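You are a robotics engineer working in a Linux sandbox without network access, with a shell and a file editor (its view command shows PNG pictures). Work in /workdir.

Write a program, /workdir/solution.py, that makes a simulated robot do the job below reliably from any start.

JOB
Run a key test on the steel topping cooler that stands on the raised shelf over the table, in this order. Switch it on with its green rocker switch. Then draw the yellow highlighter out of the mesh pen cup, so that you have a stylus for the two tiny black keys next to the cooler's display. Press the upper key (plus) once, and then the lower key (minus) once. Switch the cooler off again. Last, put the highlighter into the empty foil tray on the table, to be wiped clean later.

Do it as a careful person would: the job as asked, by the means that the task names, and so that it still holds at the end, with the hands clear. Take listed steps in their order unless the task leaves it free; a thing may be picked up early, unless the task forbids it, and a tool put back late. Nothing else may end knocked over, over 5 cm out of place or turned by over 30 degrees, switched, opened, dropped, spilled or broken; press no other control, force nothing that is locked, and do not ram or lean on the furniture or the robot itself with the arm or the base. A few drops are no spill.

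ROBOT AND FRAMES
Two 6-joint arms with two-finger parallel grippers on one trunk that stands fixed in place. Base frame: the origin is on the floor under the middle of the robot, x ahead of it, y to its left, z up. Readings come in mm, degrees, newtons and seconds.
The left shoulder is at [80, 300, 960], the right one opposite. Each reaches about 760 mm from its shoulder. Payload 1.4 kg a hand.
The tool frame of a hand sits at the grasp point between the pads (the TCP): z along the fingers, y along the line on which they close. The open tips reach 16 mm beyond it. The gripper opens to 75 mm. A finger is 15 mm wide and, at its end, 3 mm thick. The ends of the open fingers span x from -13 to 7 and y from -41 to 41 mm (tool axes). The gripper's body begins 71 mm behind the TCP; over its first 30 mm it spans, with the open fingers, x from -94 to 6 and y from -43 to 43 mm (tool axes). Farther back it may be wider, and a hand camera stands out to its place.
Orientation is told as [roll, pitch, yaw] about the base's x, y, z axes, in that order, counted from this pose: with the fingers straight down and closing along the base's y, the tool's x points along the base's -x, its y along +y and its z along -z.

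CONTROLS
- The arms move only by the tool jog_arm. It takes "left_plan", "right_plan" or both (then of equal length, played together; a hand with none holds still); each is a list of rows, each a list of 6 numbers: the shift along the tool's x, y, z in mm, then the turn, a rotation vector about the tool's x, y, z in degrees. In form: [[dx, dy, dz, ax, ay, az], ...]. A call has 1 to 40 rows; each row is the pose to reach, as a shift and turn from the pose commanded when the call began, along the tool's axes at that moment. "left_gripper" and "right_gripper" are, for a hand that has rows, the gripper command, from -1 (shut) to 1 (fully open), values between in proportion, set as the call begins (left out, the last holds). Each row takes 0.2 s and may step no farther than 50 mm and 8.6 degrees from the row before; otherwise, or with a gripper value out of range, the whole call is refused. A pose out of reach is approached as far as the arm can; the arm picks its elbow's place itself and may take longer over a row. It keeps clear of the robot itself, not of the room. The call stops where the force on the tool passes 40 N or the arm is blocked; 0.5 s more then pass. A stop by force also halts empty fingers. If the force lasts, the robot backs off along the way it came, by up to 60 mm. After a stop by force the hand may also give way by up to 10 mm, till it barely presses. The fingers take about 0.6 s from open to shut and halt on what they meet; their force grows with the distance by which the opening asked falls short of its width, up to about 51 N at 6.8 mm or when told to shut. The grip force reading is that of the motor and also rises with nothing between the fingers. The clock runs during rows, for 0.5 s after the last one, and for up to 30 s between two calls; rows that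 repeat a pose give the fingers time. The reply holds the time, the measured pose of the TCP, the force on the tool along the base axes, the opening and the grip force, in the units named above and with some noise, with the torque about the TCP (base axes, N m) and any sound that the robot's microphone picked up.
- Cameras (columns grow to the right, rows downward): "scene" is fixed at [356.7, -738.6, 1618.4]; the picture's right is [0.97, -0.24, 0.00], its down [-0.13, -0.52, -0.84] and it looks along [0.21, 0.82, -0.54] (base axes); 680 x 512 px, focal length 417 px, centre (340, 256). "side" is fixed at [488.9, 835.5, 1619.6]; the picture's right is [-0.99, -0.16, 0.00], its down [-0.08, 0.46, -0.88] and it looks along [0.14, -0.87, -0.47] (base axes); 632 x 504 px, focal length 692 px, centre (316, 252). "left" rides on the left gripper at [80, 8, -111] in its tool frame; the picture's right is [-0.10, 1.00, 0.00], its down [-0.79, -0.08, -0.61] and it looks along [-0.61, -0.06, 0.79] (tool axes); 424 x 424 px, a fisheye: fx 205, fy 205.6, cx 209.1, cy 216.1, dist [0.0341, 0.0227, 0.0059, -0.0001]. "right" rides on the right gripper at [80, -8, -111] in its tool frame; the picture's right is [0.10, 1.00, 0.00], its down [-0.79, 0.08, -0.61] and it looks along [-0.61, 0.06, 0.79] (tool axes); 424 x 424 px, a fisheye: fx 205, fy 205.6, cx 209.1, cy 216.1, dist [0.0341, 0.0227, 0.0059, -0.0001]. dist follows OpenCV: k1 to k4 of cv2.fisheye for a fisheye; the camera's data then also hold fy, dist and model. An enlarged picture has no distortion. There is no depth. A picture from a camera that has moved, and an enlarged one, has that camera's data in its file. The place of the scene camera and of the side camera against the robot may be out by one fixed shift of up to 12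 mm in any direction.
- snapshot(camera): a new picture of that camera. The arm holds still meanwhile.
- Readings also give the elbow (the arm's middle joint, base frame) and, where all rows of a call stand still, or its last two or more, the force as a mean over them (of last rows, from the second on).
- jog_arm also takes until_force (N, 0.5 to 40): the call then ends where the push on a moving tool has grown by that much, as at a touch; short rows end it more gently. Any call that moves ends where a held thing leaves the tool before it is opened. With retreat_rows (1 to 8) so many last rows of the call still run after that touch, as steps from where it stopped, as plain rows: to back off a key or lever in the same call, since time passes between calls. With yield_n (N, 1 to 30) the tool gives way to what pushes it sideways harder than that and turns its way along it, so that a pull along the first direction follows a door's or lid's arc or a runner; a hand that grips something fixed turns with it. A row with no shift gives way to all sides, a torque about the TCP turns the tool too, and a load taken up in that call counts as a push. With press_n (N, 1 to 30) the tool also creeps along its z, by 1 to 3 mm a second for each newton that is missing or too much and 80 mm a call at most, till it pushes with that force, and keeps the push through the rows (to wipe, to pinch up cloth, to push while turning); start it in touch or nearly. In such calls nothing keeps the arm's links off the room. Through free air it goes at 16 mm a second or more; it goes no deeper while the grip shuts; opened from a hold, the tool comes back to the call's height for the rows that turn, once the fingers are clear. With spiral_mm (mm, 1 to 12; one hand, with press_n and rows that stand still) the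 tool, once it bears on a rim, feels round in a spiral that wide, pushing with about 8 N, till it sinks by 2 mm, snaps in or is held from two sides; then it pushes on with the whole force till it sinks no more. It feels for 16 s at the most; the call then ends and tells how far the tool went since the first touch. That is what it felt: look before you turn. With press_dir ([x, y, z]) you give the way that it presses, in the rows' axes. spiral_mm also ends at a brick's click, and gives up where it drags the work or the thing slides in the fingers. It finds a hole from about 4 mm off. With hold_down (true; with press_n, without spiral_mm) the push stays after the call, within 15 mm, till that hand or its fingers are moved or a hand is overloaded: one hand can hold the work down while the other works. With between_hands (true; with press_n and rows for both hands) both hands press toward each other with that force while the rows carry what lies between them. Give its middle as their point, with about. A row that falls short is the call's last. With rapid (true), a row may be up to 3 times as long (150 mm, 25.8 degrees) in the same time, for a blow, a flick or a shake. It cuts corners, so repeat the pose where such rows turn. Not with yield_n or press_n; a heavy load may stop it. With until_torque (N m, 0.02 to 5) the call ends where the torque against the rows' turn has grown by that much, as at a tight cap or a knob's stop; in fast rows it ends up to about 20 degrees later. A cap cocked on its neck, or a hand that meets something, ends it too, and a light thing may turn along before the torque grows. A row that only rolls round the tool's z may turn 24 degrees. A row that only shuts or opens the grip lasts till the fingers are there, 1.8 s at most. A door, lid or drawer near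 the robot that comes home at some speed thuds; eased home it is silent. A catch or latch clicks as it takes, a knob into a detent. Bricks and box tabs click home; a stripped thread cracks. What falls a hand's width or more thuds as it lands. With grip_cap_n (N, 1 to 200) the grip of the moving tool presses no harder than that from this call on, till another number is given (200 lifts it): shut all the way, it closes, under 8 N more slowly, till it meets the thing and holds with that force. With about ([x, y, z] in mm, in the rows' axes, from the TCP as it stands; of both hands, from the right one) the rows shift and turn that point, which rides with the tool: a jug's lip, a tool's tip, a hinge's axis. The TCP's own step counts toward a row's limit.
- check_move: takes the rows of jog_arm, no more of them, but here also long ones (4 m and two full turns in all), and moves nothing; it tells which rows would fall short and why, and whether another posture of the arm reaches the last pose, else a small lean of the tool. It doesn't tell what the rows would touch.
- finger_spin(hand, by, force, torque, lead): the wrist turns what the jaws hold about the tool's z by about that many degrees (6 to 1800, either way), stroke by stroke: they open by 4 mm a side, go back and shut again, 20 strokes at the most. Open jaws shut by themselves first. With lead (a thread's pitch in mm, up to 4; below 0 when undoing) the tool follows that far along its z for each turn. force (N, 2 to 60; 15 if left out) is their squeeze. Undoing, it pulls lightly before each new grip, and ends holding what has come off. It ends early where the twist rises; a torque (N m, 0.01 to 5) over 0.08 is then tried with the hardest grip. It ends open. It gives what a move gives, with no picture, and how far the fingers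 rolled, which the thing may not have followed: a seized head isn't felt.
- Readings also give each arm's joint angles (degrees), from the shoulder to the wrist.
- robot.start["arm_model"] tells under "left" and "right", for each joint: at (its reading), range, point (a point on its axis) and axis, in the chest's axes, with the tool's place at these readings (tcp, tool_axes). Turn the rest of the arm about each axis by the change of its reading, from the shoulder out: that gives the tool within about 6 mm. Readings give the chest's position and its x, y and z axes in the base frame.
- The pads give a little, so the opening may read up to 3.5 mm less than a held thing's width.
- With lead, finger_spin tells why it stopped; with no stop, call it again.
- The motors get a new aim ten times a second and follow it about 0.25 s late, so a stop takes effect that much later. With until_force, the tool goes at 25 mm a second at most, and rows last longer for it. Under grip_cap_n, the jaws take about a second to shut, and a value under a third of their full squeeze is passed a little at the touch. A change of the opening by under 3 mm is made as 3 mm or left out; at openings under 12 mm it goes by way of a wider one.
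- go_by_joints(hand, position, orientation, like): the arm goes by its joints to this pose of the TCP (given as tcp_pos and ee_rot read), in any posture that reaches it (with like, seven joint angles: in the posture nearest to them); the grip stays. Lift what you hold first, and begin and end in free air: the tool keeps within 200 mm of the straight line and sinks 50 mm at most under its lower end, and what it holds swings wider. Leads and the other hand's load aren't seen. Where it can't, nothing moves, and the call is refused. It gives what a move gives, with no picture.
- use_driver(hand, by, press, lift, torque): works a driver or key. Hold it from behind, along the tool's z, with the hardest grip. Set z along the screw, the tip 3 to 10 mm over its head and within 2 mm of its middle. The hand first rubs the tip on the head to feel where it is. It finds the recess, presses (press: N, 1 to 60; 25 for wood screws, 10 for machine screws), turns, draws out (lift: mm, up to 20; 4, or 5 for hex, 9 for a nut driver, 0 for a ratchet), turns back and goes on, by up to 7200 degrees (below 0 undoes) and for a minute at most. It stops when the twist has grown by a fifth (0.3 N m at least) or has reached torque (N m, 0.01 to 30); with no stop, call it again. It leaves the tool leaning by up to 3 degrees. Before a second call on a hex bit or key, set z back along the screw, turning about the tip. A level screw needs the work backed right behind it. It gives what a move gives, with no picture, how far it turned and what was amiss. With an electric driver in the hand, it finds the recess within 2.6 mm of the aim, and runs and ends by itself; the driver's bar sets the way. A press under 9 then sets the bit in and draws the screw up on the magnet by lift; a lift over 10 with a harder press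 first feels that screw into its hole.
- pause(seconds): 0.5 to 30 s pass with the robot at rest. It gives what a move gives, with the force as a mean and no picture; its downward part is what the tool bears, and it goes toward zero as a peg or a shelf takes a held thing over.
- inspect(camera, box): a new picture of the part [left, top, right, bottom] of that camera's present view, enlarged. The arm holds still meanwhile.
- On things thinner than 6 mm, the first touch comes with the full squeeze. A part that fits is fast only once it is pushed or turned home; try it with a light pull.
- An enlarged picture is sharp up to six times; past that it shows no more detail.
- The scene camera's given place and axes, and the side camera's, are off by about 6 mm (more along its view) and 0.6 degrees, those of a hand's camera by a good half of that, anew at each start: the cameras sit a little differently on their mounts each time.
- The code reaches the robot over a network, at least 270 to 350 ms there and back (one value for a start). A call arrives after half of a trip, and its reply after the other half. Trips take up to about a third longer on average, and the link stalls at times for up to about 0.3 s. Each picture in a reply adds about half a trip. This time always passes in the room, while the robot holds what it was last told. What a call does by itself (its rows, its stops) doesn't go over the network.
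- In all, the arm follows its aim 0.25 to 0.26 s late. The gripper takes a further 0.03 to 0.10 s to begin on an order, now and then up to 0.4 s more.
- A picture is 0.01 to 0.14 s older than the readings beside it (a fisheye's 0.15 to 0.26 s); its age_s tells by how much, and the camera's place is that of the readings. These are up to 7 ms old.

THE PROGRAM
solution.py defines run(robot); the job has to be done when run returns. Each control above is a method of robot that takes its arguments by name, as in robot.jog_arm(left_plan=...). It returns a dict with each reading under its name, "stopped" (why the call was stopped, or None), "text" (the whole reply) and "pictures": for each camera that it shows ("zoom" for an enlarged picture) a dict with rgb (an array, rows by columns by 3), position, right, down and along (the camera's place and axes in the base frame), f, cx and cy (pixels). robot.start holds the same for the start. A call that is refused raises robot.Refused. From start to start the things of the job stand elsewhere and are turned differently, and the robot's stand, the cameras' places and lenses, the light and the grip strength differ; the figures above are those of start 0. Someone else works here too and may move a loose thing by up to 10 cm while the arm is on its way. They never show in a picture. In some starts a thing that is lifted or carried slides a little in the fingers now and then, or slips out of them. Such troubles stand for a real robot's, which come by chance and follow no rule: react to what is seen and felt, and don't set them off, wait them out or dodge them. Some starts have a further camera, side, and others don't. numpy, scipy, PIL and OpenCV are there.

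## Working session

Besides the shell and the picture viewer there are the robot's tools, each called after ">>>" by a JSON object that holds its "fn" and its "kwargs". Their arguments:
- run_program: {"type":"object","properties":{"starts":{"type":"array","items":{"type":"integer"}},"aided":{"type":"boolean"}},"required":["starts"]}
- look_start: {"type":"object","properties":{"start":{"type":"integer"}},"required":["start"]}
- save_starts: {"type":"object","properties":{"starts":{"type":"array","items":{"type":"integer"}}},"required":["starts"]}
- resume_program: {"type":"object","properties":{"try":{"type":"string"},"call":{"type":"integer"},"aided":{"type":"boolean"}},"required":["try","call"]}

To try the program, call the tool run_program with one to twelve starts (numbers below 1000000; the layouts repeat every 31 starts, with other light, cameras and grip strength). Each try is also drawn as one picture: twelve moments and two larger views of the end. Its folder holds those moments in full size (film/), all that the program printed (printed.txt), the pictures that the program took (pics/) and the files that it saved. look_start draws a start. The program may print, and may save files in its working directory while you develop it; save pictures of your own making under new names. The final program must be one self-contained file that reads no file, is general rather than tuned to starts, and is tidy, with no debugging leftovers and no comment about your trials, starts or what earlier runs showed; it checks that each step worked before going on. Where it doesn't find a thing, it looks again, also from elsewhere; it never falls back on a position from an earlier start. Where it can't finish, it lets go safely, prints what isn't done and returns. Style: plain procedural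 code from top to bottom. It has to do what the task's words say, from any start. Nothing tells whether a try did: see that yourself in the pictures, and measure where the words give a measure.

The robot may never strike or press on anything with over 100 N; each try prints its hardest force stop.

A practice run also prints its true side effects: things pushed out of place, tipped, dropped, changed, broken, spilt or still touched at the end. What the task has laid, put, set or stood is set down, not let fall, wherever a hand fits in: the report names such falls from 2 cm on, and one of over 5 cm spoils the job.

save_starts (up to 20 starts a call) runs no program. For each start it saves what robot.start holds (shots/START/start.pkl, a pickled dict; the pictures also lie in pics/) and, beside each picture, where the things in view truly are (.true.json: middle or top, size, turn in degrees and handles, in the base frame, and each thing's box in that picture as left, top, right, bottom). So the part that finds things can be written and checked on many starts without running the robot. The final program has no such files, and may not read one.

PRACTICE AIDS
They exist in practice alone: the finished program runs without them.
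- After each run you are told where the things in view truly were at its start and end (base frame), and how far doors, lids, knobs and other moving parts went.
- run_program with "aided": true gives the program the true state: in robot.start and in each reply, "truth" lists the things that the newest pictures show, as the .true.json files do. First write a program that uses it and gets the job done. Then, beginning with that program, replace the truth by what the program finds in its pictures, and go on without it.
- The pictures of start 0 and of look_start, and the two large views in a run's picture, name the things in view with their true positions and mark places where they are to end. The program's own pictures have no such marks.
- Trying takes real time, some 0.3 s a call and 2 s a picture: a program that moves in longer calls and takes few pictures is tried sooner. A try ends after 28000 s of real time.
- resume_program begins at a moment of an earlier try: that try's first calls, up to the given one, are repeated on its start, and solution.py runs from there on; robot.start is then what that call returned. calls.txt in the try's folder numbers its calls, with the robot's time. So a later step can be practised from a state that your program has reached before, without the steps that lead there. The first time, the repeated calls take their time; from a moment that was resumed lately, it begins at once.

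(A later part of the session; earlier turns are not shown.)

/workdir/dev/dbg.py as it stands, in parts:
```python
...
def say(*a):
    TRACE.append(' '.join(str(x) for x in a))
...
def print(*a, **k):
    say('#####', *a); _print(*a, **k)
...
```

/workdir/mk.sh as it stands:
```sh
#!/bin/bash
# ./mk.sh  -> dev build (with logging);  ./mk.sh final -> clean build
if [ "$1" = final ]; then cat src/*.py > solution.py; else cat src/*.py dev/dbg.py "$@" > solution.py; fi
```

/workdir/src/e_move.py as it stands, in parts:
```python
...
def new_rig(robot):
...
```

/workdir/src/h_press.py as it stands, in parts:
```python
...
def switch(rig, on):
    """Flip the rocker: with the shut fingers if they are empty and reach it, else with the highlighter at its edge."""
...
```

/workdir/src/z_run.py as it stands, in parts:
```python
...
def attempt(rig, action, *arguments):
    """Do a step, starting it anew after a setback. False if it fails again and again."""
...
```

```bash
cd /workdir && cat src/d_pen.py src/d_tray.py src/i_tray.py
```

```text
# ---------------------------------------------------------------- the highlighter in pictures
# Its frame lies in its middle: x across its width, y across its thickness, z along it.
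# A rest is a way in which it can lean or lie: the height of its middle over the table, and its orientation.

PEN_HALF = np.array([12.0, 7.0, 59.0])
PEN_ROUNDING = 4.0
CUP_HEIGHT = 98.0
CUP_RADIUS = 41.0
CUP_RESTS = [(64, turn(17 * LEFT)), (54, turn(35 * AHEAD))]
OTHER_RESTS = [(7, turn(90 * AHEAD)), (12, turn(90 * LEFT)), (28, turn(68 * AHEAD)), (49, turn(90 * AHEAD))]
CORNERS = grid([-1, 1], [-1, 1], [-1, 1])


def yellowness(picture):
    """How much yellow each pixel holds, and where it is the highlighter's kind."""
    red, green, blue = np.moveaxis(colours(picture, 0.9), 2, 0)
    yellow = np.minimum(2 * green - red - blue, red - blue)
    return yellow, yellow > 0.2 * (green + blue + 40)


def yellow_patches(picture, bridge):
    """The pixels of each yellow patch, the largest first; gaps of up to bridge pixels don't part a patch."""
    mask = yellowness(picture)[1]
    joined = cv2.dilate(mask.astype(np.uint8), np.ones((int(bridge) + 1,) * 2, np.uint8))
    patches = [blob[mask[blob[:, 1], blob[:, 0]]] for blob in blobs(joined, 1)]
    return [patch for patch in patches if len(patch) > 4 + bridge ** 2 / 2]


def pieces(picture, patch, level):
    """The unbroken parts of a patch with this share of its full yellow, which reflections fall short of."""
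    yellow = np.zeros(picture["rgb"].shape[:2])
    yellow[patch[:, 1], patch[:, 0]] = values = yellowness(picture)[0][patch[:, 1], patch[:, 0]]
    return blobs(yellow > level * np.percentile(values, 90), 1)


def graze(picture, patch):
    """A view of a patch: the eye, and the rays from it along the patch's outline."""
    hull = cv2.convexHull((patch[:, None] + CORNERS[::2, :2] / 2).reshape(-1, 2).astype(np.float32))[:, 0]
    ring = np.r_[hull, hull[:1]] @ [1, 1j]
    along = np.r_[0, np.cumsum(np.abs(np.diff(ring)))]
    ring = np.interp(np.linspace(0, along[-1], 100, endpoint=False), along, ring)
    tangent = np.roll(ring, -1) - np.roll(ring, 1)
    normals = unit(np.c_[tangent.imag, -tangent.real])
    uv, rise = find_edges(-yellowness(picture)[0], np.c_[ring.real, ring.imag], normals, 3)
    clear = inside(picture, uv) & (rise > 0.15 * np.percentile(rise, 80))
    return (picture["pose"][:3, 3], room_rays(picture, uv[clear])) if clear.sum() > 30 else None


def passing(pen, eye, ways):
    """By how many mm each ray from the eye passes the highlighter. Cutting it counts half, as a face may look pale."""
    eye, ways = carry(inv(pen), eye), ways @ pen[:3, :3]
    depth = np.full(len(ways), length(eye))
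    for span in (60, 8):
        depths = depth[:, None] + np.linspace(-span, span, 17)
        gap = box_distance(eye + depths[..., None] * ways[:, None], PEN_HALF - PEN_ROUNDING) - PEN_ROUNDING
        depth = depths[np.arange(len(ways)), gap.argmin(1)]
    return np.maximum(gap, gap / 2).min(1)


def overhang(pen, eye, ways):
    """By how many mm the highlighter stands out beyond a view's outline, in directions all round."""
    frame = axes(ways.mean(0), ways[0])
    around = turn(np.arange(0, 360, 12)[:, None] * UP)[:, :2, 0].T
    seen, corners = ways @ frame, (carry(pen, CORNERS * (PEN_HALF - PEN_ROUNDING)) - eye) @ frame
    spread = (seen[:, :2] @ around / seen[:, 2:]).max(0)
    return (corners[..., :2] @ around + PEN_ROUNDING - corners[..., 2:] * spread).max(-2)


def fit_pen(views, guess, sigma):
    """The pose that fits the views, the last one best; the fit's cost; and the share of the worst view that fits."""
    def errors(x, measure):
        slips = np.r_[x[6:], 0, 0, 0].reshape(-1, 3)
        return [measure(guess @ step(x[:6]), eye + slip, ways) / (0.2 + length(eye - guess[:3, 3]) / 1000)
                for (eye, ways), slip in zip(views, slips)]

    def misses(x, measure, soft, weight):
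        error = np.concatenate(errors(x, measure))
        return np.r_[weight * soft * np.sign(error) * np.sqrt(np.log1p(np.square(error / soft))), x / doubt]

    doubt = np.r_[sigma, np.full(3 * len(views) - 3, 2.0)]
    x = np.zeros(len(doubt))
    for stage in ((overhang, 10, 0.2), (passing, 5, 0.5), (passing, 1.5, 0.5)):
        result = least_squares(misses, x, x_scale=np.minimum(doubt, 3), ftol=1e-3, max_nfev=25, args=stage)
        x = result.x
    return guess @ step(x[:6]), result.cost, min(np.mean(np.abs(error) < 2.5) for error in errors(x, passing))


def upright(pen):
    return abs(pen[2, 2]) > 0.7


def freedom(pen, doubt):
    """The doubt about the loose highlighter's pose: lying on a face it can't tip, and leaning it hardly spins."""
    rise = np.abs(pen[2, :3])
    return doubt * np.r_[1, 1, 1, np.maximum(rise, 0.05) if rise[:2].max() > 0.995 else [1, 1, 1 - 0.7 * rise[2]]]


def lies_off(picture, patch, pen):
    """By how many mm a patch's middle lies beside the highlighter."""
    return passing(pen, picture["pose"][:3, 3], room_rays(picture, patch.mean(0, keepdims=True)))[0]


def loose_view(picture, patch, pen):
    """A view of the loose highlighter: of its whole patch if it stands behind the cup's mesh, else of its core."""
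    return graze(picture, patch if upright(pen) else pieces(picture, patch, 0.4)[0])


def held_view(picture, patch, pen):
    """A view of the held highlighter: of its patch's largest piece, and of those that the fingers' shadow cuts off."""
    largest, *others = pieces(picture, patch, 0)
    return graze(picture, np.concatenate([largest] + [piece for piece in others if lies_off(picture, piece, pen) < 0]))


def search_pen(sightings, in_cup):
    """The pose of the highlighter that shows as these patches of pictures, and its views; None if no rest fits."""
    yaws = turn(np.arange(0, 360, 10)[:, None] * UP)
    guesses = []
    for height, R in CUP_RESTS + ([] if in_cup else OTHER_RESTS):
        views = [loose_view(picture, patch, R) for picture, patch in sightings]
        if all(views):
            places = [eye + ways.mean(0) * abs((TABLE_Z + height - eye[2]) / ways[:, 2].mean()) for eye, ways in views]
            places = np.mean(places, 0) + grid(range(-18, 19, 6), range(-18, 19, 6), [0])
            poses = pose(yaws[:, None] @ R, places).reshape(-1, 4, 4)
            misses = sum(np.abs(overhang(poses, *view)).mean(1) for view in views)
            guesses.append((misses.min(), poses[misses.argmin()], views))
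    guesses.sort(key=lambda guess: guess[0])
    fits = [fit_pen(views, T, freedom(T, 5 * len(views))) + (views,) for _, T, views in guesses[:3]]
    for pen, _, share, views in sorted(fits, key=lambda fit: fit[1]):
        if share > 0.55:
            return pen, views
    return None


# ---------------------------------------------------------------- the tray in pictures
# Its frame lies in the middle of its floor, x along it.

TRAY_RIM = np.array([99.0, 64.0, 42.0])
TRAY_FLOOR = np.array([80.0, 45.0])
PLAIN_RIM = 0.58


def search_tray(picture, frame, spread):
    """The tray's pose, up to spread (x, y) from a frame on the table, and how plainly its rim shows (0 to 1)."""
    cell = 1.5
    half = int((length(spread) + 125) / cell)
    size = 2 * half + 1
    cells = grid([0], np.arange(-half, half + 1), np.arange(-half, half + 1))[:, ::-1] * cell
    uv = pixels(picture, carry(inv(picture["pose"]) @ frame, cells + TRAY_RIM * UP)).reshape(size, size, 2)
    top = cv2.remap(np.log(colours(picture) + 30), uv.astype(np.float32), None, cv2.INTER_CUBIC)
    down, across = np.gradient(cv2.GaussianBlur(top, (0, 0), 0.6), axis=(0, 1))
    doubled = ndimage.gaussian_filter(((across + 1j * down) ** 2).mean(2), 1.0) * inside(picture, uv, 4)
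    strength, phase = np.abs(doubled) / (np.abs(doubled) + 0.012 ** 2), np.angle(doubled)
    allowed = (box_distance(cells[:, :2], spread) < 0).reshape(size, size).astype(np.float32)
    best = (frame, 0.0)
    for yaw in np.arange(-90, 90, 1.5):
        level = cv2.getRotationMatrix2D((half, half), yaw, 1)
        agree = np.cos(phase - np.float32(np.radians(2 * yaw)))
        score = cv2.warpAffine(allowed, level, (size, size))
        for axis, sign in ((0, 1), (1, -1)):
            edges = cv2.warpAffine(strength * cv2.pow(np.maximum(sign * agree, 0), 6), level, (size, size))
            side = ndimage.uniform_filter1d(edges, int(2 * (TRAY_RIM[1 - axis] - 16) / cell), axis)
            side = ndimage.maximum_filter1d(side, 3, 1 - axis).clip(0)
            away = round(TRAY_RIM[axis] / cell)
            score = score * np.roll(side, away, 1 - axis) * np.roll(side, -away, 1 - axis)
        if score.max() ** 0.25 > best[1]:
            best = (frame @ pose(turn(yaw * UP), [0, 0, 0]) @ shift(cells[score.argmax()]), score.max() ** 0.25)
    return best


# ---------------------------------------------------------------- laying the highlighter down

def on_table(rig, x, y):
    """A frame on the table top at this place of the panel's frame."""
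    return rig["panel"] @ shift([x, y, TABLE_Z - rig["panel"][2, 3]])


def sight_tray(rig, camera, guess, doubt):
    """Measure the tray, up to doubt mm from a guess. False if it isn't there; a faint rim does if it hasn't moved."""
    picture = photograph(rig, camera, carry(guess, CORNERS * (TRAY_RIM + [doubt, doubt, 0])))
    tray, plain = search_tray(picture, guess, [doubt, doubt])
    known = rig["tray"]
    as_before = known is not None and length((tray - known)[:3, 3]) < 40 and abs(tray[:3, 0] @ known[:3, 1]) < 0.09
    if plain < (0.36 if as_before else PLAIN_RIM):
        return False
    rig["tray"] = tray
    return True


def find_tray(rig):
    for camera in viewpoints(rig):
        guess, _ = search_tray(photograph(rig, camera), on_table(rig, -110, -380), [190, 380])
        if sight_tray(rig, camera, guess, 40):
            return
    raise Stuck("the tray was not found")


def look_at_tray(rig, hand):
    aimed = aim_camera(rig, hand, rig["tray"][:3, 3], 290, (0, -24, 24)[rig["setbacks"] % 3])
    if not (aimed and any(sight_tray(rig, hand, rig["tray"], doubt) for doubt in (40, 130))):
        raise Stuck("the tray isn't where it was")


def overlook_tray(rig):
    """Where the scene camera sees the tray; not a number if it is hidden."""
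    picture = photograph(rig, "scene", carry(rig["tray"], CORNERS * (TRAY_RIM + [80, 80, 0])))
    tray, plain = search_tray(picture, rig["tray"], [120, 120])
    return tray[:3, 3] if plain > PLAIN_RIM else np.full(3, np.nan)


def plan_laying(rig, floor, spread):
    """The cost and the tool's poses of the gentlest way to lay the highlighter within spread (x, y) of a level frame.

    Its free end is set on the floor; then it swivels between the pads while the hand lowers the other end.
    """
    hand, grasp = rig["holder"], rig["grasp"]
    along = grasp[:3, 2] * np.sign(grasp[:3, 2] @ grasp[:3, 3])
    end = pose(axes(along, LEFT), grasp[:3, 3])
    end = end @ shift([np.abs(end[:3, 0] @ grasp[:3, :2]) @ PEN_HALF[:2], 0, PEN_HALF[2]])
    yaw, x, y = grid(np.arange(0, 360, 9), np.linspace(-0.8, 0.8, 5), [-0.6, 0, 0.6]).T
    headings = turn(yaw[:, None] * UP)
    free = spread - np.abs(headings[:, :2, :2]) @ PEN_HALF[::-2]
    margin = (free - np.abs(np.c_[x, y] * free)).min(1)
    rests = floor @ pose(headings, np.c_[np.c_[x, y] * free, 0 * x]) @ shift([PEN_HALF[2], 0, 3])
    ways = grid(np.flatnonzero(margin > -12), range(0, 41, 5), range(-54, 55, 18), range(0, 91, 15))
    rest, tilt, rock, swivel = ways.T.astype(int)

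    def tool(to_go, chosen=slice(None)):
        R = turn((tilt + 0.7 * to_go * swivel)[chosen, None] * LEFT) @ FINGERS_AHEAD @ turn(rock[chosen, None] * UP)
        creep, swivelled = 0.15 * to_go * swivel[chosen, None] * AHEAD, turn((1 - to_go) * swivel[chosen, None] * LEFT)
        return rests[rest[chosen]] @ pose(R, creep) @ inv(end) @ pose(swivelled, 0 * UP)

    q, spare = zip(*(inverse(rig[hand], poses) for poses in (tool(0), tool(1), shift(60 * UP) @ tool(1))))
    cost = (np.interp(tilt, [0, 15, 20, 40], [0, 1.5, 4, 10]) + np.abs(rock) / 15 + swivel / 40
            + np.interp(margin[rest], [-12, 0, 20], [7, 3, 0]) + strain(np.min(spare, 0)))

    def roomy(part):
        released = gaps(dict(rig, holder=None), hand, q[0][part], opening(rig, hand) + 14)
        return np.c_[released, gaps(rig, hand, q[1][part])].min(-1) > 5

    best = cheapest(cost, roomy)
    if best is None:
        return np.inf, None
    return cost[best], np.array([tool(to_go, best) for to_go in np.linspace(1, 0, 9)])


def hover(rig, hand, T):
    """Travel to a place above a pose, clear of all loose things, drawn in as far as the arm's reach asks."""
    height, inward = grid(range(60, 141, 20), range(-100, 200, 10)).T
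    poses = shift(height[:, None] * UP + inward[:, None] * unit((rig[hand]["foot"] - T[:3, 3]) * [1, 1, 0])) @ T
    best = best_pose(rig, hand, poses, (np.abs(inward) - 2 * height) / 10, 5)
    if best is None:
        raise Stuck("there is no room above the place")
    travel(rig, hand, poses[best])


def set_down(rig, poses):
    """Lower the highlighter through these poses of the tool in a light grip, let go and lift the hand off."""
    hand, start, width = rig["holder"], tool_pose(rig, rig["holder"]), opening(rig, rig["holder"])
    glide(rig, hand, shift(60 * UP) @ poses[0])
    glide(rig, hand, poses[0], 6, learn=False)
    set_fingers(rig, hand, 0, grip_cap_n=4)
    follow(rig, hand, inverse(rig[hand], poses)[0], 5, learn=False)
    set_fingers(rig, hand, width + 14)
    rig.update(holder=None, pen=None)
    glide(rig, hand, poses[-1] @ shift(-60 * UP), 7)
    glide(rig, hand, start)


def lies_in_tray(rig):
    """Look whether the highlighter shows within the tray's rim."""
    hand = nearer_hand(rig, rig["tray"])
    look_at_tray(rig, hand)
    picture = photograph(rig, hand, carry(rig["tray"], CORNERS * (TRAY_RIM + [30, 30, 0])))
    camera = inv(rig["tray"]) @ picture["pose"]
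    for patch in yellow_patches(picture, 4)[:1]:
        ways = rays(picture, patch) @ camera[:3, :3].T
        crossings = camera[:2, 3] + ways[:, :2] * (TRAY_RIM[2] - camera[2, 3]) / ways[:, 2:]
        area = len(patch) * (length(camera[:3, 3]) / picture["f"]) ** 2
        return area > 400 and np.mean(box_distance(crossings, TRAY_RIM[:2]) < 0) > 0.9
    return False


def put_in_tray(rig):
    if rig["setbacks"]:
        find_tray(rig)
    hand = nearer_hand(rig, rig["tray"])
    if not rig["holder"]:
        if lies_in_tray(rig):
            return
        find_pen(rig)
        pick_up(rig, hand)
    if rig["holder"] != hand and plan_laying(rig, rig["tray"], TRAY_FLOOR)[0] > 5:
        hand_over(rig)
    withdraw(rig, other(rig["holder"]))
    before = overlook_tray(rig)
    look_at_tray(rig, rig["holder"])
    poses = plan_laying(rig, rig["tray"], TRAY_FLOOR)[1]
    if poses is None:
        hand_over(rig)
        raise Stuck("the tray was out of reach with that grasp")
    hover(rig, rig["holder"], poses[0])
    if length(overlook_tray(rig) - before) > 20 + 10 * rig["setbacks"]:
        raise Stuck("the tray has been moved")
    check_grasp(rig)
    set_down(rig, poses)
    if not lies_in_tray(rig):
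        raise Stuck("the highlighter doesn't lie in the tray")
```

>>> {"fn": "run_program", "kwargs": {"starts": [20000,20001,20002,20003,20004,20005,20006,20007,20008,20009,20010,20011]}}

```text
start 20000: the program ran to its end; ended at 326 s after 201 calls; force stops 0; side effects: none; picture: runs/022_start20000/film.png
truly, at the start (base frame, mm): topping cooler power switch middle [750.0, 269.0, 1250.0], turned to -7.0 degrees (shut -7.0, open 7.0); highlighter middle [557.0, -28.0, 914.0], turned 2.0 degrees; topping cooler warmer key middle [748.0, 239.0, 1210.0], slid to -0.0 (shut 0.0, open 2.0); topping cooler colder key middle [748.0, 239.0, 1191.0], slid to -0.0 (shut 0.0, open 2.0); foil tray middle [592.0, -231.0, 871.0], turned 60.0 degrees; mesh pen cup middle [570.0, -25.0, 899.0], turned 2.0 degrees; pan divider bar middle [728.0, 299.0, 1115.0], turned 2.0 degrees
truly, at the end (base frame, mm): topping cooler power switch middle [750.0, 269.0, 1250.0], turned to -7.0 degrees (shut -7.0, open 7.0); highlighter middle [589.0, -244.0, 866.0], turned -111.0 degrees; topping cooler warmer key middle [748.0, 239.0, 1210.0], slid to -0.0 (shut 0.0, open 2.0); topping cooler colder key middle [748.0, 239.0, 1191.0], slid to -0.0 (shut 0.0, open 2.0); foil tray middle [600.0, -223.0, 871.0], turned 60.0 degrees; pan divider bar middle [728.0, 299.0, 1115.0], turned 2.0 degrees; mesh pen cup middle [569.0, -26.0, 899.0], turned 1.0 degrees
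truly, parts that move: topping cooler power switch turns from -7 (shut) to 7 (open) degrees: -7 at the start, -7 to 7 on the way, -7 at the end; topping cooler warmer key slides from 0 (shut) to 2 (open) mm: -0 at the start, -0 to 2 on the way, -0 at the end; topping cooler colder key slides from 0 (shut) to 2 (open) mm: -0 at the start, -0 to 2 on the way, -0 at the end; tape roll turns from 0 (shut) to 360 (open) degrees: -0 at the start, -0 to -0 on the way, -0 at the end; tray sealer power switch turns from -7 (shut) to 7 (open) degrees: -7 at the start, -7 to -7 on the way, -7 at the end

start 20001: the program ran to its end; ended at 319 s after 201 calls; force stops 0; side effects: none; picture: runs/022_start20001/film.png
truly, at the start (base frame, mm): topping cooler power switch middle [781.0, 438.0, 1250.0], turned to -7.0 degrees (shut -7.0, open 7.0); highlighter middle [594.0, 137.0, 914.0], turned 3.0 degrees; topping cooler warmer key middle [779.0, 408.0, 1210.0], slid to -0.0 (shut 0.0, open 2.0); topping cooler colder key middle [779.0, 408.0, 1191.0], slid to -0.0 (shut 0.0, open 2.0); foil tray middle [631.0, -89.0, 871.0], turned -11.0 degrees; mesh pen cup middle [607.0, 139.0, 899.0], turned 3.0 degrees; tray sealer power switch middle [773.0, -488.0, 891.0], turned to -7.0 degrees (shut -7.0, open 7.0)
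truly, at the end (base frame, mm): topping cooler power switch middle [781.0, 438.0, 1250.0], turned to -7.0 degrees (shut -7.0, open 7.0); highlighter middle [630.0, -94.0, 866.0], turned -131.0 degrees; topping cooler warmer key middle [779.0, 408.0, 1210.0], slid to -0.0 (shut 0.0, open 2.0); topping cooler colder key middle [779.0, 408.0, 1191.0], slid to -0.0 (shut 0.0, open 2.0); foil tray middle [641.0, -89.0, 871.0], turned -11.0 degrees; mesh pen cup middle [607.0, 139.0, 899.0], turned 3.0 degrees; pan divider bar middle [758.0, 468.0, 1115.0], turned 4.0 degrees
truly, parts that move: topping cooler power switch turns from -7 (shut) to 7 (open) degrees: -7 at the start, -7 to 7 on the way, -7 at the end; topping cooler warmer key slides from 0 (shut) to 2 (open) mm: -0 at the start, -0 to 2 on the way, -0 at the end; topping cooler colder key slides from 0 (shut) to 2 (open) mm: -0 at the start, -0 to 2 on the way, -0 at the end; tray sealer power switch turns from -7 (shut) to 7 (open) degrees: -7 at the start, -7 to -7 on the way, -7 at the end; desk fan speed dial turns from 0 (shut) to 180 (open) degrees: 0 at the start, 0 to 0 on the way, 0 at the end; tape roll turns from 0 (shut) to 360 (open) degrees: -0 at the start, -0 to -0 on the way, -0 at the end

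start 20002: the program ran to its end; ended at 299 s after 189 calls; force stops 0; side effects: none; picture: runs/022_start20002/film.png
truly, at the start (base frame, mm): topping cooler power switch middle [463.0, 673.0, 1250.0], turned to -7.0 degrees (shut -7.0, open 7.0); highlighter middle [485.0, 319.0, 914.0], turned 38.0 degrees; topping cooler warmer key middle [479.0, 647.0, 1210.0], slid to -0.0 (shut 0.0, open 2.0); topping cooler colder key middle [479.0, 647.0, 1191.0], slid to -0.0 (shut 0.0, open 2.0); foil tray middle [662.0, 157.0, 871.0], turned -146.0 degrees; mesh pen cup middle [494.0, 329.0, 899.0], turned 38.0 degrees
truly, at the end (base frame, mm): topping cooler power switch middle [463.0, 673.0, 1250.0], turned to -7.0 degrees (shut -7.0, open 7.0); highlighter middle [662.0, 149.0, 866.0], turned -108.0 degrees; topping cooler warmer key middle [479.0, 647.0, 1210.0], slid to -0.0 (shut 0.0, open 2.0); topping cooler colder key middle [479.0, 647.0, 1191.0], slid to -0.0 (shut 0.0, open 2.0); foil tray middle [670.0, 159.0, 871.0], turned -147.0 degrees; mesh pen cup middle [494.0, 329.0, 899.0], turned 38.0 degrees; pan divider bar middle [427.0, 684.0, 1115.0], turned 39.0 degrees; spice shaker middle [594.0, 625.0, 1415.0], turned -14.0 degrees
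truly, parts that move: topping cooler power switch turns from -7 (shut) to 7 (open) degrees: -7 at the start, -7 to 7 on the way, -7 at the end; topping cooler warmer key slides from 0 (shut) to 2 (open) mm: -0 at the start, -0 to 2 on the way, -0 at the end; topping cooler colder key slides from 0 (shut) to 2 (open) mm: -0 at the start, -0 to 2 on the way, -0 at the end; desk fan speed dial turns from 0 (shut) to 180 (open) degrees: 0 at the start, 0 to 0 on the way, 0 at the end; tape roll turns from 0 (shut) to 360 (open) degrees: -0 at the start, -0 to -0 on the way, -0 at the end; tray sealer head turns from 0 (shut) to 62 (open) degrees: -0 at the start, -0 to -0 on the way, -0 at the end; tray sealer power switch turns from -7 (shut) to 7 (open) degrees: -7 at the start, -7 to -7 on the way, -7 at the end

start 20003: the program ran to its end; ended at 330 s after 193 calls; force stops 0; side effects: none; picture: runs/022_start20003/film.png
truly, at the start (base frame, mm): topping cooler power switch middle [760.0, 215.0, 1250.0], turned to -7.0 degrees (shut -7.0, open 7.0); highlighter middle [563.0, -79.0, 914.0], turned 1.0 degrees; topping cooler warmer key middle [758.0, 185.0, 1210.0], slid to -0.0 (shut 0.0, open 2.0); topping cooler colder key middle [758.0, 185.0, 1191.0], slid to -0.0 (shut 0.0, open 2.0); foil tray middle [617.0, -252.0, 871.0], turned -135.0 degrees; mesh pen cup middle [576.0, -77.0, 899.0], turned 1.0 degrees; pan divider bar middle [738.0, 246.0, 1115.0], turned 2.0 degrees
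truly, at the end (base frame, mm): topping cooler power switch middle [760.0, 215.0, 1250.0], turned to -7.0 degrees (shut -7.0, open 7.0); highlighter middle [612.0, -259.0, 866.0], turned -154.0 degrees; topping cooler warmer key middle [758.0, 185.0, 1210.0], slid to -0.0 (shut 0.0, open 2.0); topping cooler colder key middle [758.0, 185.0, 1191.0], slid to -0.0 (shut 0.0, open 2.0); foil tray middle [628.0, -247.0, 871.0], turned -135.0 degrees; pan divider bar middle [738.0, 246.0, 1115.0], turned 2.0 degrees; mesh pen cup middle [575.0, -77.0, 899.0], turned 0.0 degrees; pan divider bar middle [733.0, 566.0, 1115.0], turned 1.0 degrees
truly, parts that move: topping cooler power switch turns from -7 (shut) to 7 (open) degrees: -7 at the start, -7 to 7 on the way, -7 at the end; topping cooler warmer key slides from 0 (shut) to 2 (open) mm: -0 at the start, -0 to 2 on the way, -0 at the end; topping cooler colder key slides from 0 (shut) to 2 (open) mm: -0 at the start, -0 to 2 on the way, -0 at the end; desk fan speed dial turns from 0 (shut) to 180 (open) degrees: 0 at the start, 0 to 0 on the way, 0 at the end; tape roll turns from 0 (shut) to 360 (open) degrees: -0 at the start, -0 to -0 on the way, -0 at the end; tray sealer power switch turns from -7 (shut) to 7 (open) degrees: -7 at the start, -7 to -7 on the way, -7 at the end

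start 20004: the program ran to its end; ended at 333 s after 198 calls; force stops 0; side effects: none; picture: runs/022_start20004/film.png
truly, at the start (base frame, mm): topping cooler power switch middle [802.0, 261.0, 1250.0], turned to -7.0 degrees (shut -7.0, open 7.0); highlighter middle [581.0, -16.0, 914.0], turned -4.0 degrees; topping cooler warmer key middle [797.0, 231.0, 1210.0], slid to -0.0 (shut 0.0, open 2.0); topping cooler colder key middle [797.0, 231.0, 1191.0], slid to -0.0 (shut 0.0, open 2.0); foil tray middle [551.0, -207.0, 871.0], turned 51.0 degrees; mesh pen cup middle [594.0, -15.0, 899.0], turned -4.0 degrees; pan divider bar middle [783.0, 293.0, 1115.0], turned -3.0 degrees
truly, at the end (base frame, mm): topping cooler power switch middle [802.0, 261.0, 1250.0], turned to -7.0 degrees (shut -7.0, open 7.0); highlighter middle [549.0, -212.0, 866.0], turned -160.0 degrees; topping cooler warmer key middle [797.0, 231.0, 1210.0], slid to -0.0 (shut 0.0, open 2.0); topping cooler colder key middle [797.0, 231.0, 1191.0], slid to -0.0 (shut 0.0, open 2.0); foil tray middle [555.0, -205.0, 871.0], turned 51.0 degrees; pan divider bar middle [783.0, 293.0, 1115.0], turned -3.0 degrees
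truly, parts that move: topping cooler power switch turns from -7 (shut) to 7 (open) degrees: -7 at the start, -7 to 7 on the way, -7 at the end; topping cooler warmer key slides from 0 (shut) to 2 (open) mm: -0 at the start, -0 to 2 on the way, -0 at the end; topping cooler colder key slides from 0 (shut) to 2 (open) mm: -0 at the start, -0 to 2 on the way, -0 at the end; tape roll turns from 0 (shut) to 360 (open) degrees: -0 at the start, -0 to -0 on the way, -0 at the end; tray sealer power switch turns from -7 (shut) to 7 (open) degrees: -7 at the start, -7 to -7 on the way, -7 at the end

start 20005: the program ran to its end; ended at 337 s after 209 calls; force stops 0; side effects: none; picture: runs/022_start20005/film.png
truly, at the start (base frame, mm): topping cooler power switch middle [793.0, 319.0, 1250.0], turned to -7.0 degrees (shut -7.0, open 7.0); highlighter middle [599.0, 22.0, 914.0], turned 2.0 degrees; topping cooler warmer key middle [791.0, 289.0, 1210.0], slid to -0.0 (shut 0.0, open 2.0); topping cooler colder key middle [791.0, 289.0, 1191.0], slid to -0.0 (shut 0.0, open 2.0); foil tray middle [593.0, -244.0, 871.0], turned -15.0 degrees; mesh pen cup middle [612.0, 25.0, 899.0], turned 2.0 degrees; pan divider bar middle [771.0, 349.0, 1115.0], turned 2.0 degrees
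truly, at the end (base frame, mm): topping cooler power switch middle [793.0, 319.0, 1250.0], turned to -7.0 degrees (shut -7.0, open 7.0); highlighter middle [586.0, -248.0, 866.0], turned 98.0 degrees; topping cooler warmer key middle [791.0, 289.0, 1210.0], slid to -0.0 (shut 0.0, open 2.0); topping cooler colder key middle [791.0, 289.0, 1191.0], slid to -0.0 (shut 0.0, open 2.0); foil tray middle [600.0, -249.0, 871.0], turned -16.0 degrees; pan divider bar middle [771.0, 349.0, 1115.0], turned 2.0 degrees
truly, parts that move: topping cooler power switch turns from -7 (shut) to 7 (open) degrees: -7 at the start, -7 to 7 on the way, -7 at the end; topping cooler warmer key slides from 0 (shut) to 2 (open) mm: -0 at the start, -0 to 2 on the way, -0 at the end; topping cooler colder key slides from 0 (shut) to 2 (open) mm: -0 at the start, -0 to 2 on the way, -0 at the end; desk fan speed dial turns from 0 (shut) to 180 (open) degrees: 0 at the start, 0 to 0 on the way, 0 at the end; tape roll turns from 0 (shut) to 360 (open) degrees: -0 at the start, -0 to -0 on the way, -0 at the end; tray sealer power switch turns from -7 (shut) to 7 (open) degrees: -7 at the start, -7 to -7 on the way, -7 at the end

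start 20006: the program ran to its end; ended at 316 s after 183 calls; force stops 0; side effects: none; picture: runs/022_start20006/film.png
truly, at the start (base frame, mm): topping cooler power switch middle [800.0, 228.0, 1250.0], turned to -7.0 degrees (shut -7.0, open 7.0); highlighter middle [584.0, -53.0, 914.0], turned -3.0 degrees; topping cooler warmer key middle [795.0, 198.0, 1210.0], slid to -0.0 (shut 0.0, open 2.0); topping cooler colder key middle [795.0, 198.0, 1191.0], slid to -0.0 (shut 0.0, open 2.0); foil tray middle [554.0, -335.0, 871.0], turned 136.0 degrees; mesh pen cup middle [596.0, -51.0, 899.0], turned -3.0 degrees; pan divider bar middle [780.0, 260.0, 1115.0], turned -2.0 degrees
truly, at the end (base frame, mm): topping cooler power switch middle [800.0, 228.0, 1250.0], turned to -7.0 degrees (shut -7.0, open 7.0); highlighter middle [547.0, -328.0, 866.0], turned 148.0 degrees; topping cooler warmer key middle [795.0, 198.0, 1210.0], slid to -0.0 (shut 0.0, open 2.0); topping cooler colder key middle [795.0, 198.0, 1191.0], slid to -0.0 (shut 0.0, open 2.0); foil tray middle [564.0, -342.0, 871.0], turned 136.0 degrees; pan divider bar middle [780.0, 260.0, 1115.0], turned -2.0 degrees; mesh pen cup middle [596.0, -51.0, 899.0], turned -3.0 degrees
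truly, parts that move: topping cooler power switch turns from -7 (shut) to 7 (open) degrees: -7 at the start, -7 to 7 on the way, -7 at the end; topping cooler warmer key slides from 0 (shut) to 2 (open) mm: -0 at the start, -0 to 2 on the way, -0 at the end; topping cooler colder key slides from 0 (shut) to 2 (open) mm: -0 at the start, -0 to 2 on the way, -0 at the end; tape roll turns from 0 (shut) to 360 (open) degrees: -0 at the start, -0 to -0 on the way, -0 at the end; tray sealer power switch turns from -7 (shut) to 7 (open) degrees: -7 at the start, -7 to -7 on the way, -7 at the end; tray sealer head turns from 0 (shut) to 62 (open) degrees: -0 at the start, -0 to -0 on the way, -0 at the end

start 20007: the program ran to its end; ended at 331 s after 197 calls; force stops 0; side effects: none; picture: runs/022_start20007/film.png
truly, at the start (base frame, mm): topping cooler power switch middle [756.0, 280.0, 1250.0], turned to -7.0 degrees (shut -7.0, open 7.0); highlighter middle [564.0, -18.0, 914.0], turned 2.0 degrees; topping cooler warmer key middle [754.0, 250.0, 1210.0], slid to -0.0 (shut 0.0, open 2.0); topping cooler colder key middle [754.0, 250.0, 1191.0], slid to -0.0 (shut 0.0, open 2.0); foil tray middle [601.0, -242.0, 871.0], turned 50.0 degrees; mesh pen cup middle [577.0, -15.0, 899.0], turned 2.0 degrees; pan divider bar middle [734.0, 310.0, 1115.0], turned 2.0 degrees
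truly, at the end (base frame, mm): topping cooler power switch middle [756.0, 280.0, 1250.0], turned to -7.0 degrees (shut -7.0, open 7.0); highlighter middle [606.0, -246.0, 866.0], turned -54.0 degrees; topping cooler warmer key middle [754.0, 250.0, 1210.0], slid to -0.0 (shut 0.0, open 2.0); topping cooler colder key middle [754.0, 250.0, 1191.0], slid to -0.0 (shut 0.0, open 2.0); foil tray middle [604.0, -239.0, 871.0], turned 49.0 degrees; pan divider bar middle [734.0, 310.0, 1115.0], turned 2.0 degrees
truly, parts that move: topping cooler power switch turns from -7 (shut) to 7 (open) degrees: -7 at the start, -7 to 7 on the way, -7 at the end; topping cooler warmer key slides from 0 (shut) to 2 (open) mm: -0 at the start, -0 to 2 on the way, -0 at the end; topping cooler colder key slides from 0 (shut) to 2 (open) mm: -0 at the start, -0 to 2 on the way, -0 at the end; desk fan speed dial turns from 0 (shut) to 180 (open) degrees: 0 at the start, 0 to 0 on the way, 0 at the end; tape roll turns from 0 (shut) to 360 (open) degrees: -0 at the start, -0 to -0 on the way, -0 at the end; tray sealer power switch turns from -7 (shut) to 7 (open) degrees: -7 at the start, -7 to -7 on the way, -7 at the end; tray sealer head turns from 0 (shut) to 62 (open) degrees: -0 at the start, -0 to -0 on the way, -0 at the end

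start 20008: the program ran to its end; ended at 606 s after 414 calls; force stops 0; side effects: none; picture: runs/022_start20008/film.png
truly, at the start (base frame, mm): topping cooler power switch middle [806.0, 249.0, 1250.0], turned to -7.0 degrees (shut -7.0, open 7.0); highlighter middle [578.0, -22.0, 914.0], turned -5.0 degrees; topping cooler warmer key middle [800.0, 220.0, 1210.0], slid to -0.0 (shut 0.0, open 2.0); topping cooler colder key middle [800.0, 220.0, 1191.0], slid to -0.0 (shut 0.0, open 2.0); foil tray middle [512.0, -320.0, 871.0], turned -78.0 degrees; mesh pen cup middle [591.0, -21.0, 899.0], turned -5.0 degrees
truly, at the end (base frame, mm): topping cooler power switch middle [806.0, 249.0, 1250.0], turned to -7.0 degrees (shut -7.0, open 7.0); highlighter middle [510.0, -322.0, 866.0], turned 32.0 degrees; topping cooler warmer key middle [800.0, 220.0, 1210.0], slid to -0.0 (shut 0.0, open 2.0); topping cooler colder key middle [800.0, 220.0, 1191.0], slid to -0.0 (shut 0.0, open 2.0); foil tray middle [512.0, -326.0, 871.0], turned -79.0 degrees; pan divider bar middle [787.0, 282.0, 1115.0], turned -5.0 degrees
truly, parts that move: topping cooler power switch turns from -7 (shut) to 7 (open) degrees: -7 at the start, -7 to 7 on the way, -7 at the end; topping cooler warmer key slides from 0 (shut) to 2 (open) mm: -0 at the start, -0 to 2 on the way, -0 at the end; topping cooler colder key slides from 0 (shut) to 2 (open) mm: -0 at the start, -0 to 2 on the way, -0 at the end; desk fan speed dial turns from 0 (shut) to 180 (open) degrees: 0 at the start, 0 to 0 on the way, 0 at the end; tape roll turns from 0 (shut) to 360 (open) degrees: -0 at the start, -0 to -0 on the way, -0 at the end; tray sealer power switch turns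 from -7 (shut) to 7 (open) degrees: -7 at the start, -7 to -7 on the way, -7 at the end
Setback: the rocker didn't flip
Setback: the rocker didn't flip
Setback: the rocker didn't flip

start 20009: the program ran to its end; ended at 291 s after 189 calls; force stops 1, the hardest at 40 N; side effects: none; picture: runs/022_start20009/film.png
truly, at the start (base frame, mm): topping cooler power switch middle [441.0, 733.0, 1250.0], turned to -7.0 degrees (shut -7.0, open 7.0); highlighter middle [466.0, 379.0, 914.0], turned 39.0 degrees; topping cooler warmer key middle [458.0, 707.0, 1210.0], slid to -0.0 (shut 0.0, open 2.0); topping cooler colder key middle [458.0, 707.0, 1191.0], slid to -0.0 (shut 0.0, open 2.0); foil tray middle [710.0, 271.0, 871.0], turned 132.0 degrees; mesh pen cup middle [475.0, 389.0, 899.0], turned 39.0 degrees
truly, at the end (base frame, mm): topping cooler power switch middle [441.0, 733.0, 1250.0], turned to -7.0 degrees (shut -7.0, open 7.0); highlighter middle [705.0, 271.0, 866.0], turned 180.0 degrees; topping cooler warmer key middle [458.0, 707.0, 1210.0], slid to -0.0 (shut 0.0, open 2.0); topping cooler colder key middle [458.0, 707.0, 1191.0], slid to -0.0 (shut 0.0, open 2.0); foil tray middle [713.0, 268.0, 871.0], turned 132.0 degrees; mesh pen cup middle [474.0, 388.0, 899.0], turned 38.0 degrees
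truly, parts that move: topping cooler power switch turns from -7 (shut) to 7 (open) degrees: -7 at the start, -7 to 7 on the way, -7 at the end; topping cooler warmer key slides from 0 (shut) to 2 (open) mm: -0 at the start, -0 to 2 on the way, -0 at the end; topping cooler colder key slides from 0 (shut) to 2 (open) mm: -0 at the start, -0 to 2 on the way, -0 at the end; desk fan speed dial turns from 0 (shut) to 180 (open) degrees: 0 at the start, 0 to 0 on the way, 0 at the end; tape roll turns from 0 (shut) to 360 (open) degrees: -0 at the start, -0 to -0 on the way, -0 at the end; tray sealer head turns from 0 (shut) to 62 (open) degrees: -0 at the start, -0 to -0 on the way, -0 at the end; tray sealer power switch turns from -7 (shut) to 7 (open) degrees: -7 at the start, -7 to -7 on the way, -7 at the end
The press ended at the force limit.

start 20010: the program ran to its end; ended at 347 s after 202 calls; force stops 0; side effects: none; picture: runs/022_start20010/film.png
truly, at the start (base frame, mm): topping cooler power switch middle [789.0, 268.0, 1250.0], turned to -7.0 degrees (shut -7.0, open 7.0); highlighter middle [582.0, -20.0, 914.0], turned -1.0 degrees; topping cooler warmer key middle [785.0, 238.0, 1210.0], slid to -0.0 (shut 0.0, open 2.0); topping cooler colder key middle [785.0, 238.0, 1191.0], slid to -0.0 (shut 0.0, open 2.0); foil tray middle [600.0, -273.0, 871.0], turned -13.0 degrees; mesh pen cup middle [595.0, -18.0, 899.0], turned -1.0 degrees; pan divider bar middle [768.0, 299.0, 1115.0], turned 0.0 degrees
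truly, at the end (base frame, mm): topping cooler power switch middle [789.0, 268.0, 1250.0], turned to -7.0 degrees (shut -7.0, open 7.0); highlighter middle [594.0, -276.0, 866.0], turned -149.0 degrees; topping cooler warmer key middle [785.0, 238.0, 1210.0], slid to -0.0 (shut 0.0, open 2.0); topping cooler colder key middle [785.0, 238.0, 1191.0], slid to -0.0 (shut 0.0, open 2.0); foil tray middle [609.0, -274.0, 871.0], turned -13.0 degrees; pan divider bar middle [768.0, 299.0, 1115.0], turned 0.0 degrees
truly, parts that move: topping cooler power switch turns from -7 (shut) to 7 (open) degrees: -7 at the start, -7 to 7 on the way, -7 at the end; topping cooler warmer key slides from 0 (shut) to 2 (open) mm: -0 at the start, -0 to 2 on the way, -0 at the end; topping cooler colder key slides from 0 (shut) to 2 (open) mm: -0 at the start, -0 to 2 on the way, -0 at the end; tape roll turns from 0 (shut) to 360 (open) degrees: -0 at the start, -0 to -0 on the way, -0 at the end; tray sealer power switch turns from -7 (shut) to 7 (open) degrees: -7 at the start, -7 to -7 on the way, -7 at the end; tray sealer head turns from 0 (shut) to 62 (open) degrees: -0 at the start, -0 to -0 on the way, -0 at the end

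start 20011: the program ran to its end; ended at 359 s after 223 calls; force stops 0; side effects: none; picture: runs/022_start20011/film.png
truly, at the start (base frame, mm): topping cooler power switch middle [783.0, 376.0, 1250.0], turned to -7.0 degrees (shut -7.0, open 7.0); highlighter middle [564.0, 97.0, 914.0], turned -3.0 degrees; topping cooler warmer key middle [778.0, 346.0, 1210.0], slid to -0.0 (shut 0.0, open 2.0); topping cooler colder key middle [778.0, 346.0, 1191.0], slid to -0.0 (shut 0.0, open 2.0); foil tray middle [530.0, -204.0, 871.0], turned -109.0 degrees; mesh pen cup middle [577.0, 99.0, 899.0], turned -3.0 degrees; tray sealer power switch middle [674.0, -543.0, 891.0], turned to -7.0 degrees (shut -7.0, open 7.0); pan divider bar middle [764.0, 408.0, 1115.0], turned -3.0 degrees
truly, at the end (base frame, mm): topping cooler power switch middle [783.0, 376.0, 1250.0], turned to -7.0 degrees (shut -7.0, open 7.0); highlighter middle [520.0, -215.0, 866.0], turned -142.0 degrees; topping cooler warmer key middle [778.0, 346.0, 1210.0], slid to -0.0 (shut 0.0, open 2.0); topping cooler colder key middle [778.0, 346.0, 1191.0], slid to -0.0 (shut 0.0, open 2.0); foil tray middle [535.0, -191.0, 871.0], turned -108.0 degrees; pan divider bar middle [764.0, 408.0, 1115.0], turned -3.0 degrees; mesh pen cup middle [576.0, 98.0, 899.0], turned -4.0 degrees
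truly, parts that move: topping cooler power switch turns from -7 (shut) to 7 (open) degrees: -7 at the start, -7 to 7 on the way, -7 at the end; topping cooler warmer key slides from 0 (shut) to 2 (open) mm: -0 at the start, -0 to 2 on the way, -0 at the end; topping cooler colder key slides from 0 (shut) to 2 (open) mm: -0 at the start, -0 to 2 on the way, -0 at the end; tray sealer power switch turns from -7 (shut) to 7 (open) degrees: -7 at the start, -7 to -7 on the way, -7 at the end; tape roll turns from 0 (shut) to 360 (open) degrees: -0 at the start, -0 to -0 on the way, -0 at the end
```

View /workdir/runs/022_start20008/film.png

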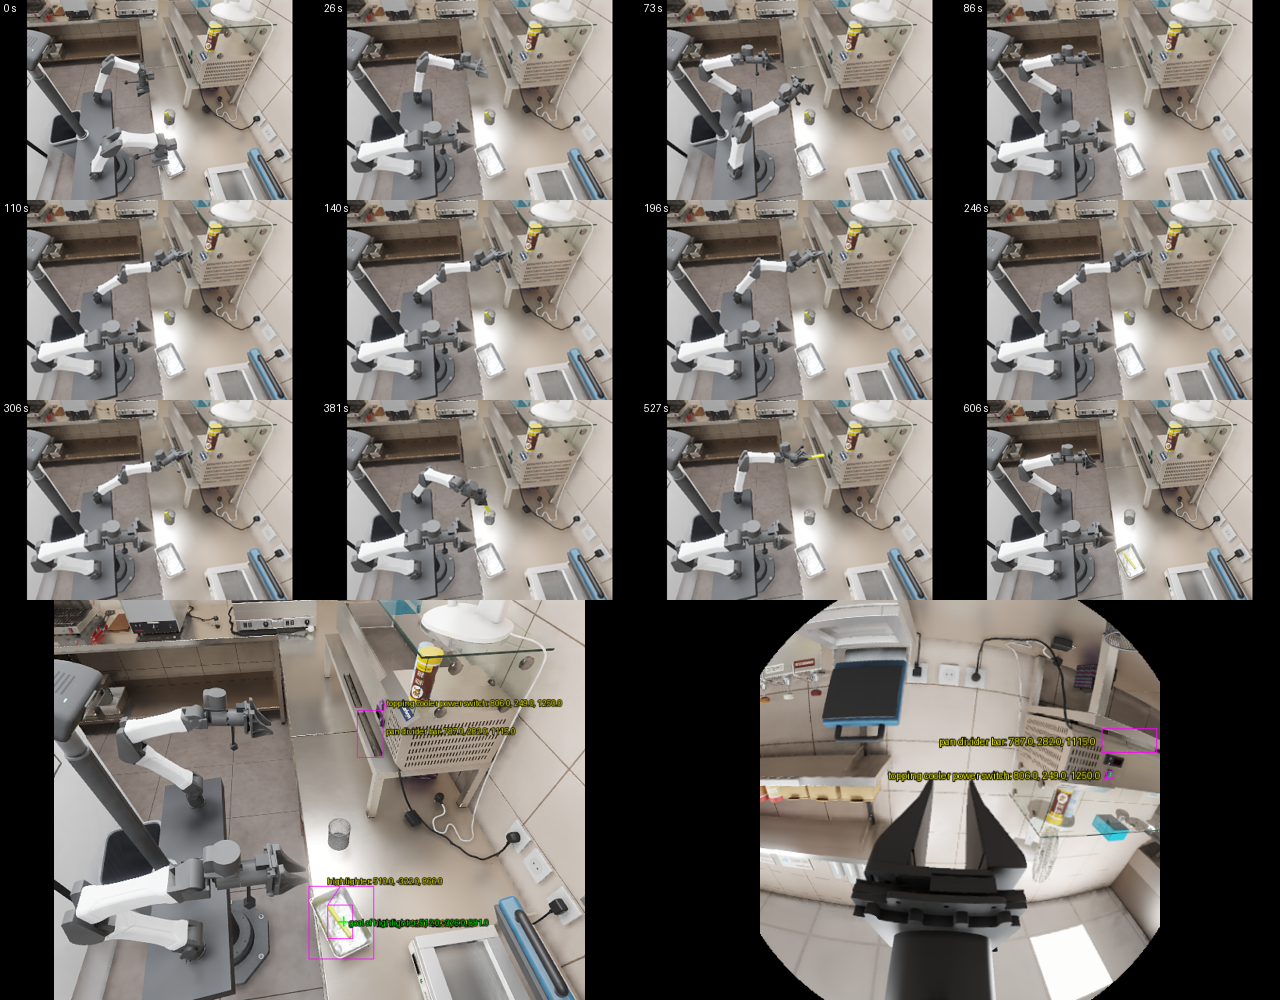

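```bash
cd /workdir && cp -r src bak/src022 && cp solution.py bak/solution022.py; ls runs/022_start20008 runs/022_start20008/pics | head -30; sed -n 55,75p runs/022_start20008/calls.txt | cut -c1-200; grep -n -i "click" runs/022_start200*/calls.txt | cut -c1-200 | head -20
```

```text
runs/022_start20008:
calls.txt
film
film.png
pics
printed.txt
solution.py

runs/022_start20008/pics:
000_left.json
000_left.png
000_right.json
000_right.png
000_scene.json
000_scene.png
000_side.json
000_side.png
010_left.json
010_left.png
011_left.json
011_left.png
012_zoom.json
012_zoom.png
015_left.json
015_left.png
016_zoom.json
016_zoom.png
019_left.json
019_left.png
020_zoom.json
55 102.0 s jog_arm
56 102.4 s snapshot
57 104.0 s jog_arm
58 104.4 s snapshot
59 106.0 s jog_arm
60 106.4 s snapshot
61 108.1 s jog_arm
62 108.4 s snapshot
63 110.1 s jog_arm
64 110.4 s snapshot
65 112.1 s jog_arm
66 112.4 s snapshot
67 114.1 s jog_arm
68 114.5 s snapshot
69 116.7 s jog_arm
70 117.1 s snapshot
71 118.7 s jog_arm
72 119.1 s snapshot
73 120.8 s jog_arm
74 121.1 s snapshot
75 122.8 s jog_arm
```

```bash
cd /workdir && cat > dev/e8.py <<'E'


def _run(robot):
    rig = new_rig(robot)
    attempt(rig, get_ready)
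    say('=====', 'switch')
    try: switch(rig, True)
    except Stuck as e: print(e)
E
./mk.sh dev/e8.py
```

```text
(no output)
```

>>> {"fn": "run_program", "kwargs": {"starts": [20008], "aided": true}}

```text
start 20008: the program ran to its end; ended at 137 s after 88 calls; force stops 0; side effects: none; picture: runs/023_start20008/film.png
truly, at the start (base frame, mm): topping cooler power switch middle [806.0, 249.0, 1250.0], turned to -7.0 degrees (shut -7.0, open 7.0); highlighter middle [578.0, -22.0, 914.0], turned -5.0 degrees; topping cooler warmer key middle [800.0, 220.0, 1210.0], slid to -0.0 (shut 0.0, open 2.0); topping cooler colder key middle [800.0, 220.0, 1191.0], slid to -0.0 (shut 0.0, open 2.0); foil tray middle [512.0, -320.0, 871.0], turned -78.0 degrees; mesh pen cup middle [591.0, -21.0, 899.0], turned -5.0 degrees
truly, at the end (base frame, mm): topping cooler power switch middle [806.0, 249.0, 1250.0], turned to -7.0 degrees (shut -7.0, open 7.0); highlighter middle [578.0, -22.0, 914.0], turned -5.0 degrees; topping cooler warmer key middle [800.0, 220.0, 1210.0], slid to -0.0 (shut 0.0, open 2.0); topping cooler colder key middle [800.0, 220.0, 1191.0], slid to -0.0 (shut 0.0, open 2.0); foil tray middle [512.0, -320.0, 871.0], turned -78.0 degrees; pan divider bar middle [787.0, 282.0, 1115.0], turned -5.0 degrees; salt shaker middle [892.0, 197.0, 1407.0], turned -65.0 degrees; spice shaker middle [867.0, 124.0, 1415.0], turned -57.0 degrees; pan divider bar middle [817.0, 601.0, 1115.0], turned -6.0 degrees; desk fan speed dial middle [963.0, 236.0, 1570.0], turned to 0.0 degrees (shut 0.0, open 180.0); tape roll middle [1057.0, 249.0, 939.0], turned to -0.0 degrees (shut 0.0, open 360.0)
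truly, parts that move: topping cooler power switch turns from -7 (shut) to 7 (open) degrees: -7 at the start, -7 to -7 on the way, -7 at the end; topping cooler warmer key slides from 0 (shut) to 2 (open) mm: -0 at the start, -0 to -0 on the way, -0 at the end; topping cooler colder key slides from 0 (shut) to 2 (open) mm: -0 at the start, -0 to -0 on the way, -0 at the end; desk fan speed dial turns from 0 (shut) to 180 (open) degrees: 0 at the start, 0 to 0 on the way, 0 at the end; tape roll turns from 0 (shut) to 360 (open) degrees: -0 at the start, -0 to -0 on the way, -0 at the end
the rocker didn't flip
```

```bash
cd /workdir && awk "/=====/{p++} p==2" runs/023_start20008/trace.txt | grep -v " pic " | cut -c1-170
```

```text
===== switch
  fingers left 0 -> 0.0
  [89s] left travel<press<switch q [  4.  41.  63. -39. 106.  76.] miss [-0.5  0.4  0.1] spring [ 12  73 -76 -34  13  21]
  [93s] left glide<press<switch q [  4.  51.  44. -31. 106.  76.] miss [-2.   0.7  2.2] spring [  15  136 -147   76    6   24]
    stroke miss [15.5 -0.5 -1.9] force before 0.0 reading [ 3.2 -0.2 -0.3] q3 44
    stroke miss [12.4 -0.7  0.6] force before -32.2 reading [-9.   0.2 -2.4] q3 43
    stroke miss [12.4 -0.7 -0.4] force before -20.3 reading [-8.6 -0.7 -1.6] q3 43
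    stroke miss [12.1 -0.7 -1.9] force before -23.2 reading [-8.4 -0.3 -3.2] q3 42
    stroke miss [10.3 -1.9 -0.7] force before -38.3 reading [-8.9 -0.6 -2.8] q3 41
    stroke miss [ 9.4 -0.8  0.6] force before -28.0 reading [-8.7 -1.4 -2.1] q3 40
    stroke miss [ 8.7 -1.3  0.4] force before -31.2 reading [-10.3  -0.2  -3.2] q3 39
    stroke miss [ 7.8 -1.1  1. ] force before -27.1 reading [-9.1 -0.2 -2.4] q3 37
    stroke miss [ 7.  -1.6  0.8] force before -34.4 reading [-13.5  -1.1  -3. ] q3 36
    stroke miss [ 6.  -1.8  0.9] force before -58.7 reading [-7.9 -0.7 -1.9] q3 35
    stroke miss [ 5.6 -0.8  1.5] force before -21.7 reading [-8.8 -0.9 -1.7] q3 34
    stroke miss [ 4.5 -0.8  1.7] force before -58.2 reading [-8.6  0.2 -1.7] q3 33
    stroke miss [ 4.5 -0.7  0.8] force before -39.2 reading [-14.5  -0.8  -3.1] q3 31
    stroke miss [ 3.4 -0.7  1.4] force before -88.8 reading [-7.4  0.3 -1.4] q3 30
    stroke miss [ 3.4 -0.7  1.4] force before -20.7 reading [-3.1 -0.6 -0.3] q3 28
    stroke miss [ 2.3 -0.5  1.7] force before -129.2 reading [-7.1 -0.5 -0.7] q3 26
    stroke miss [ 1.8 -0.5  2.4] force before -99.9 reading [-6.2 -0.5 -0.9] q3 24
    stroke miss [ 2.2 -0.4  1.2] force before -103.6 reading [-4.7  0.5 -0.6] q3 22
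    stroke miss [ 1.8 -0.3  1.8] force before -117.0 reading [-2.8 -0.1  0.1] q3 19
  [136s] left glide<press<switch q [  4.  42.  60. -37. 104.  79.] miss [ 3.7  2.2 -7.8] spring [ 14 -95  18 -15  14   0]
##### the rocker didn't flip
```

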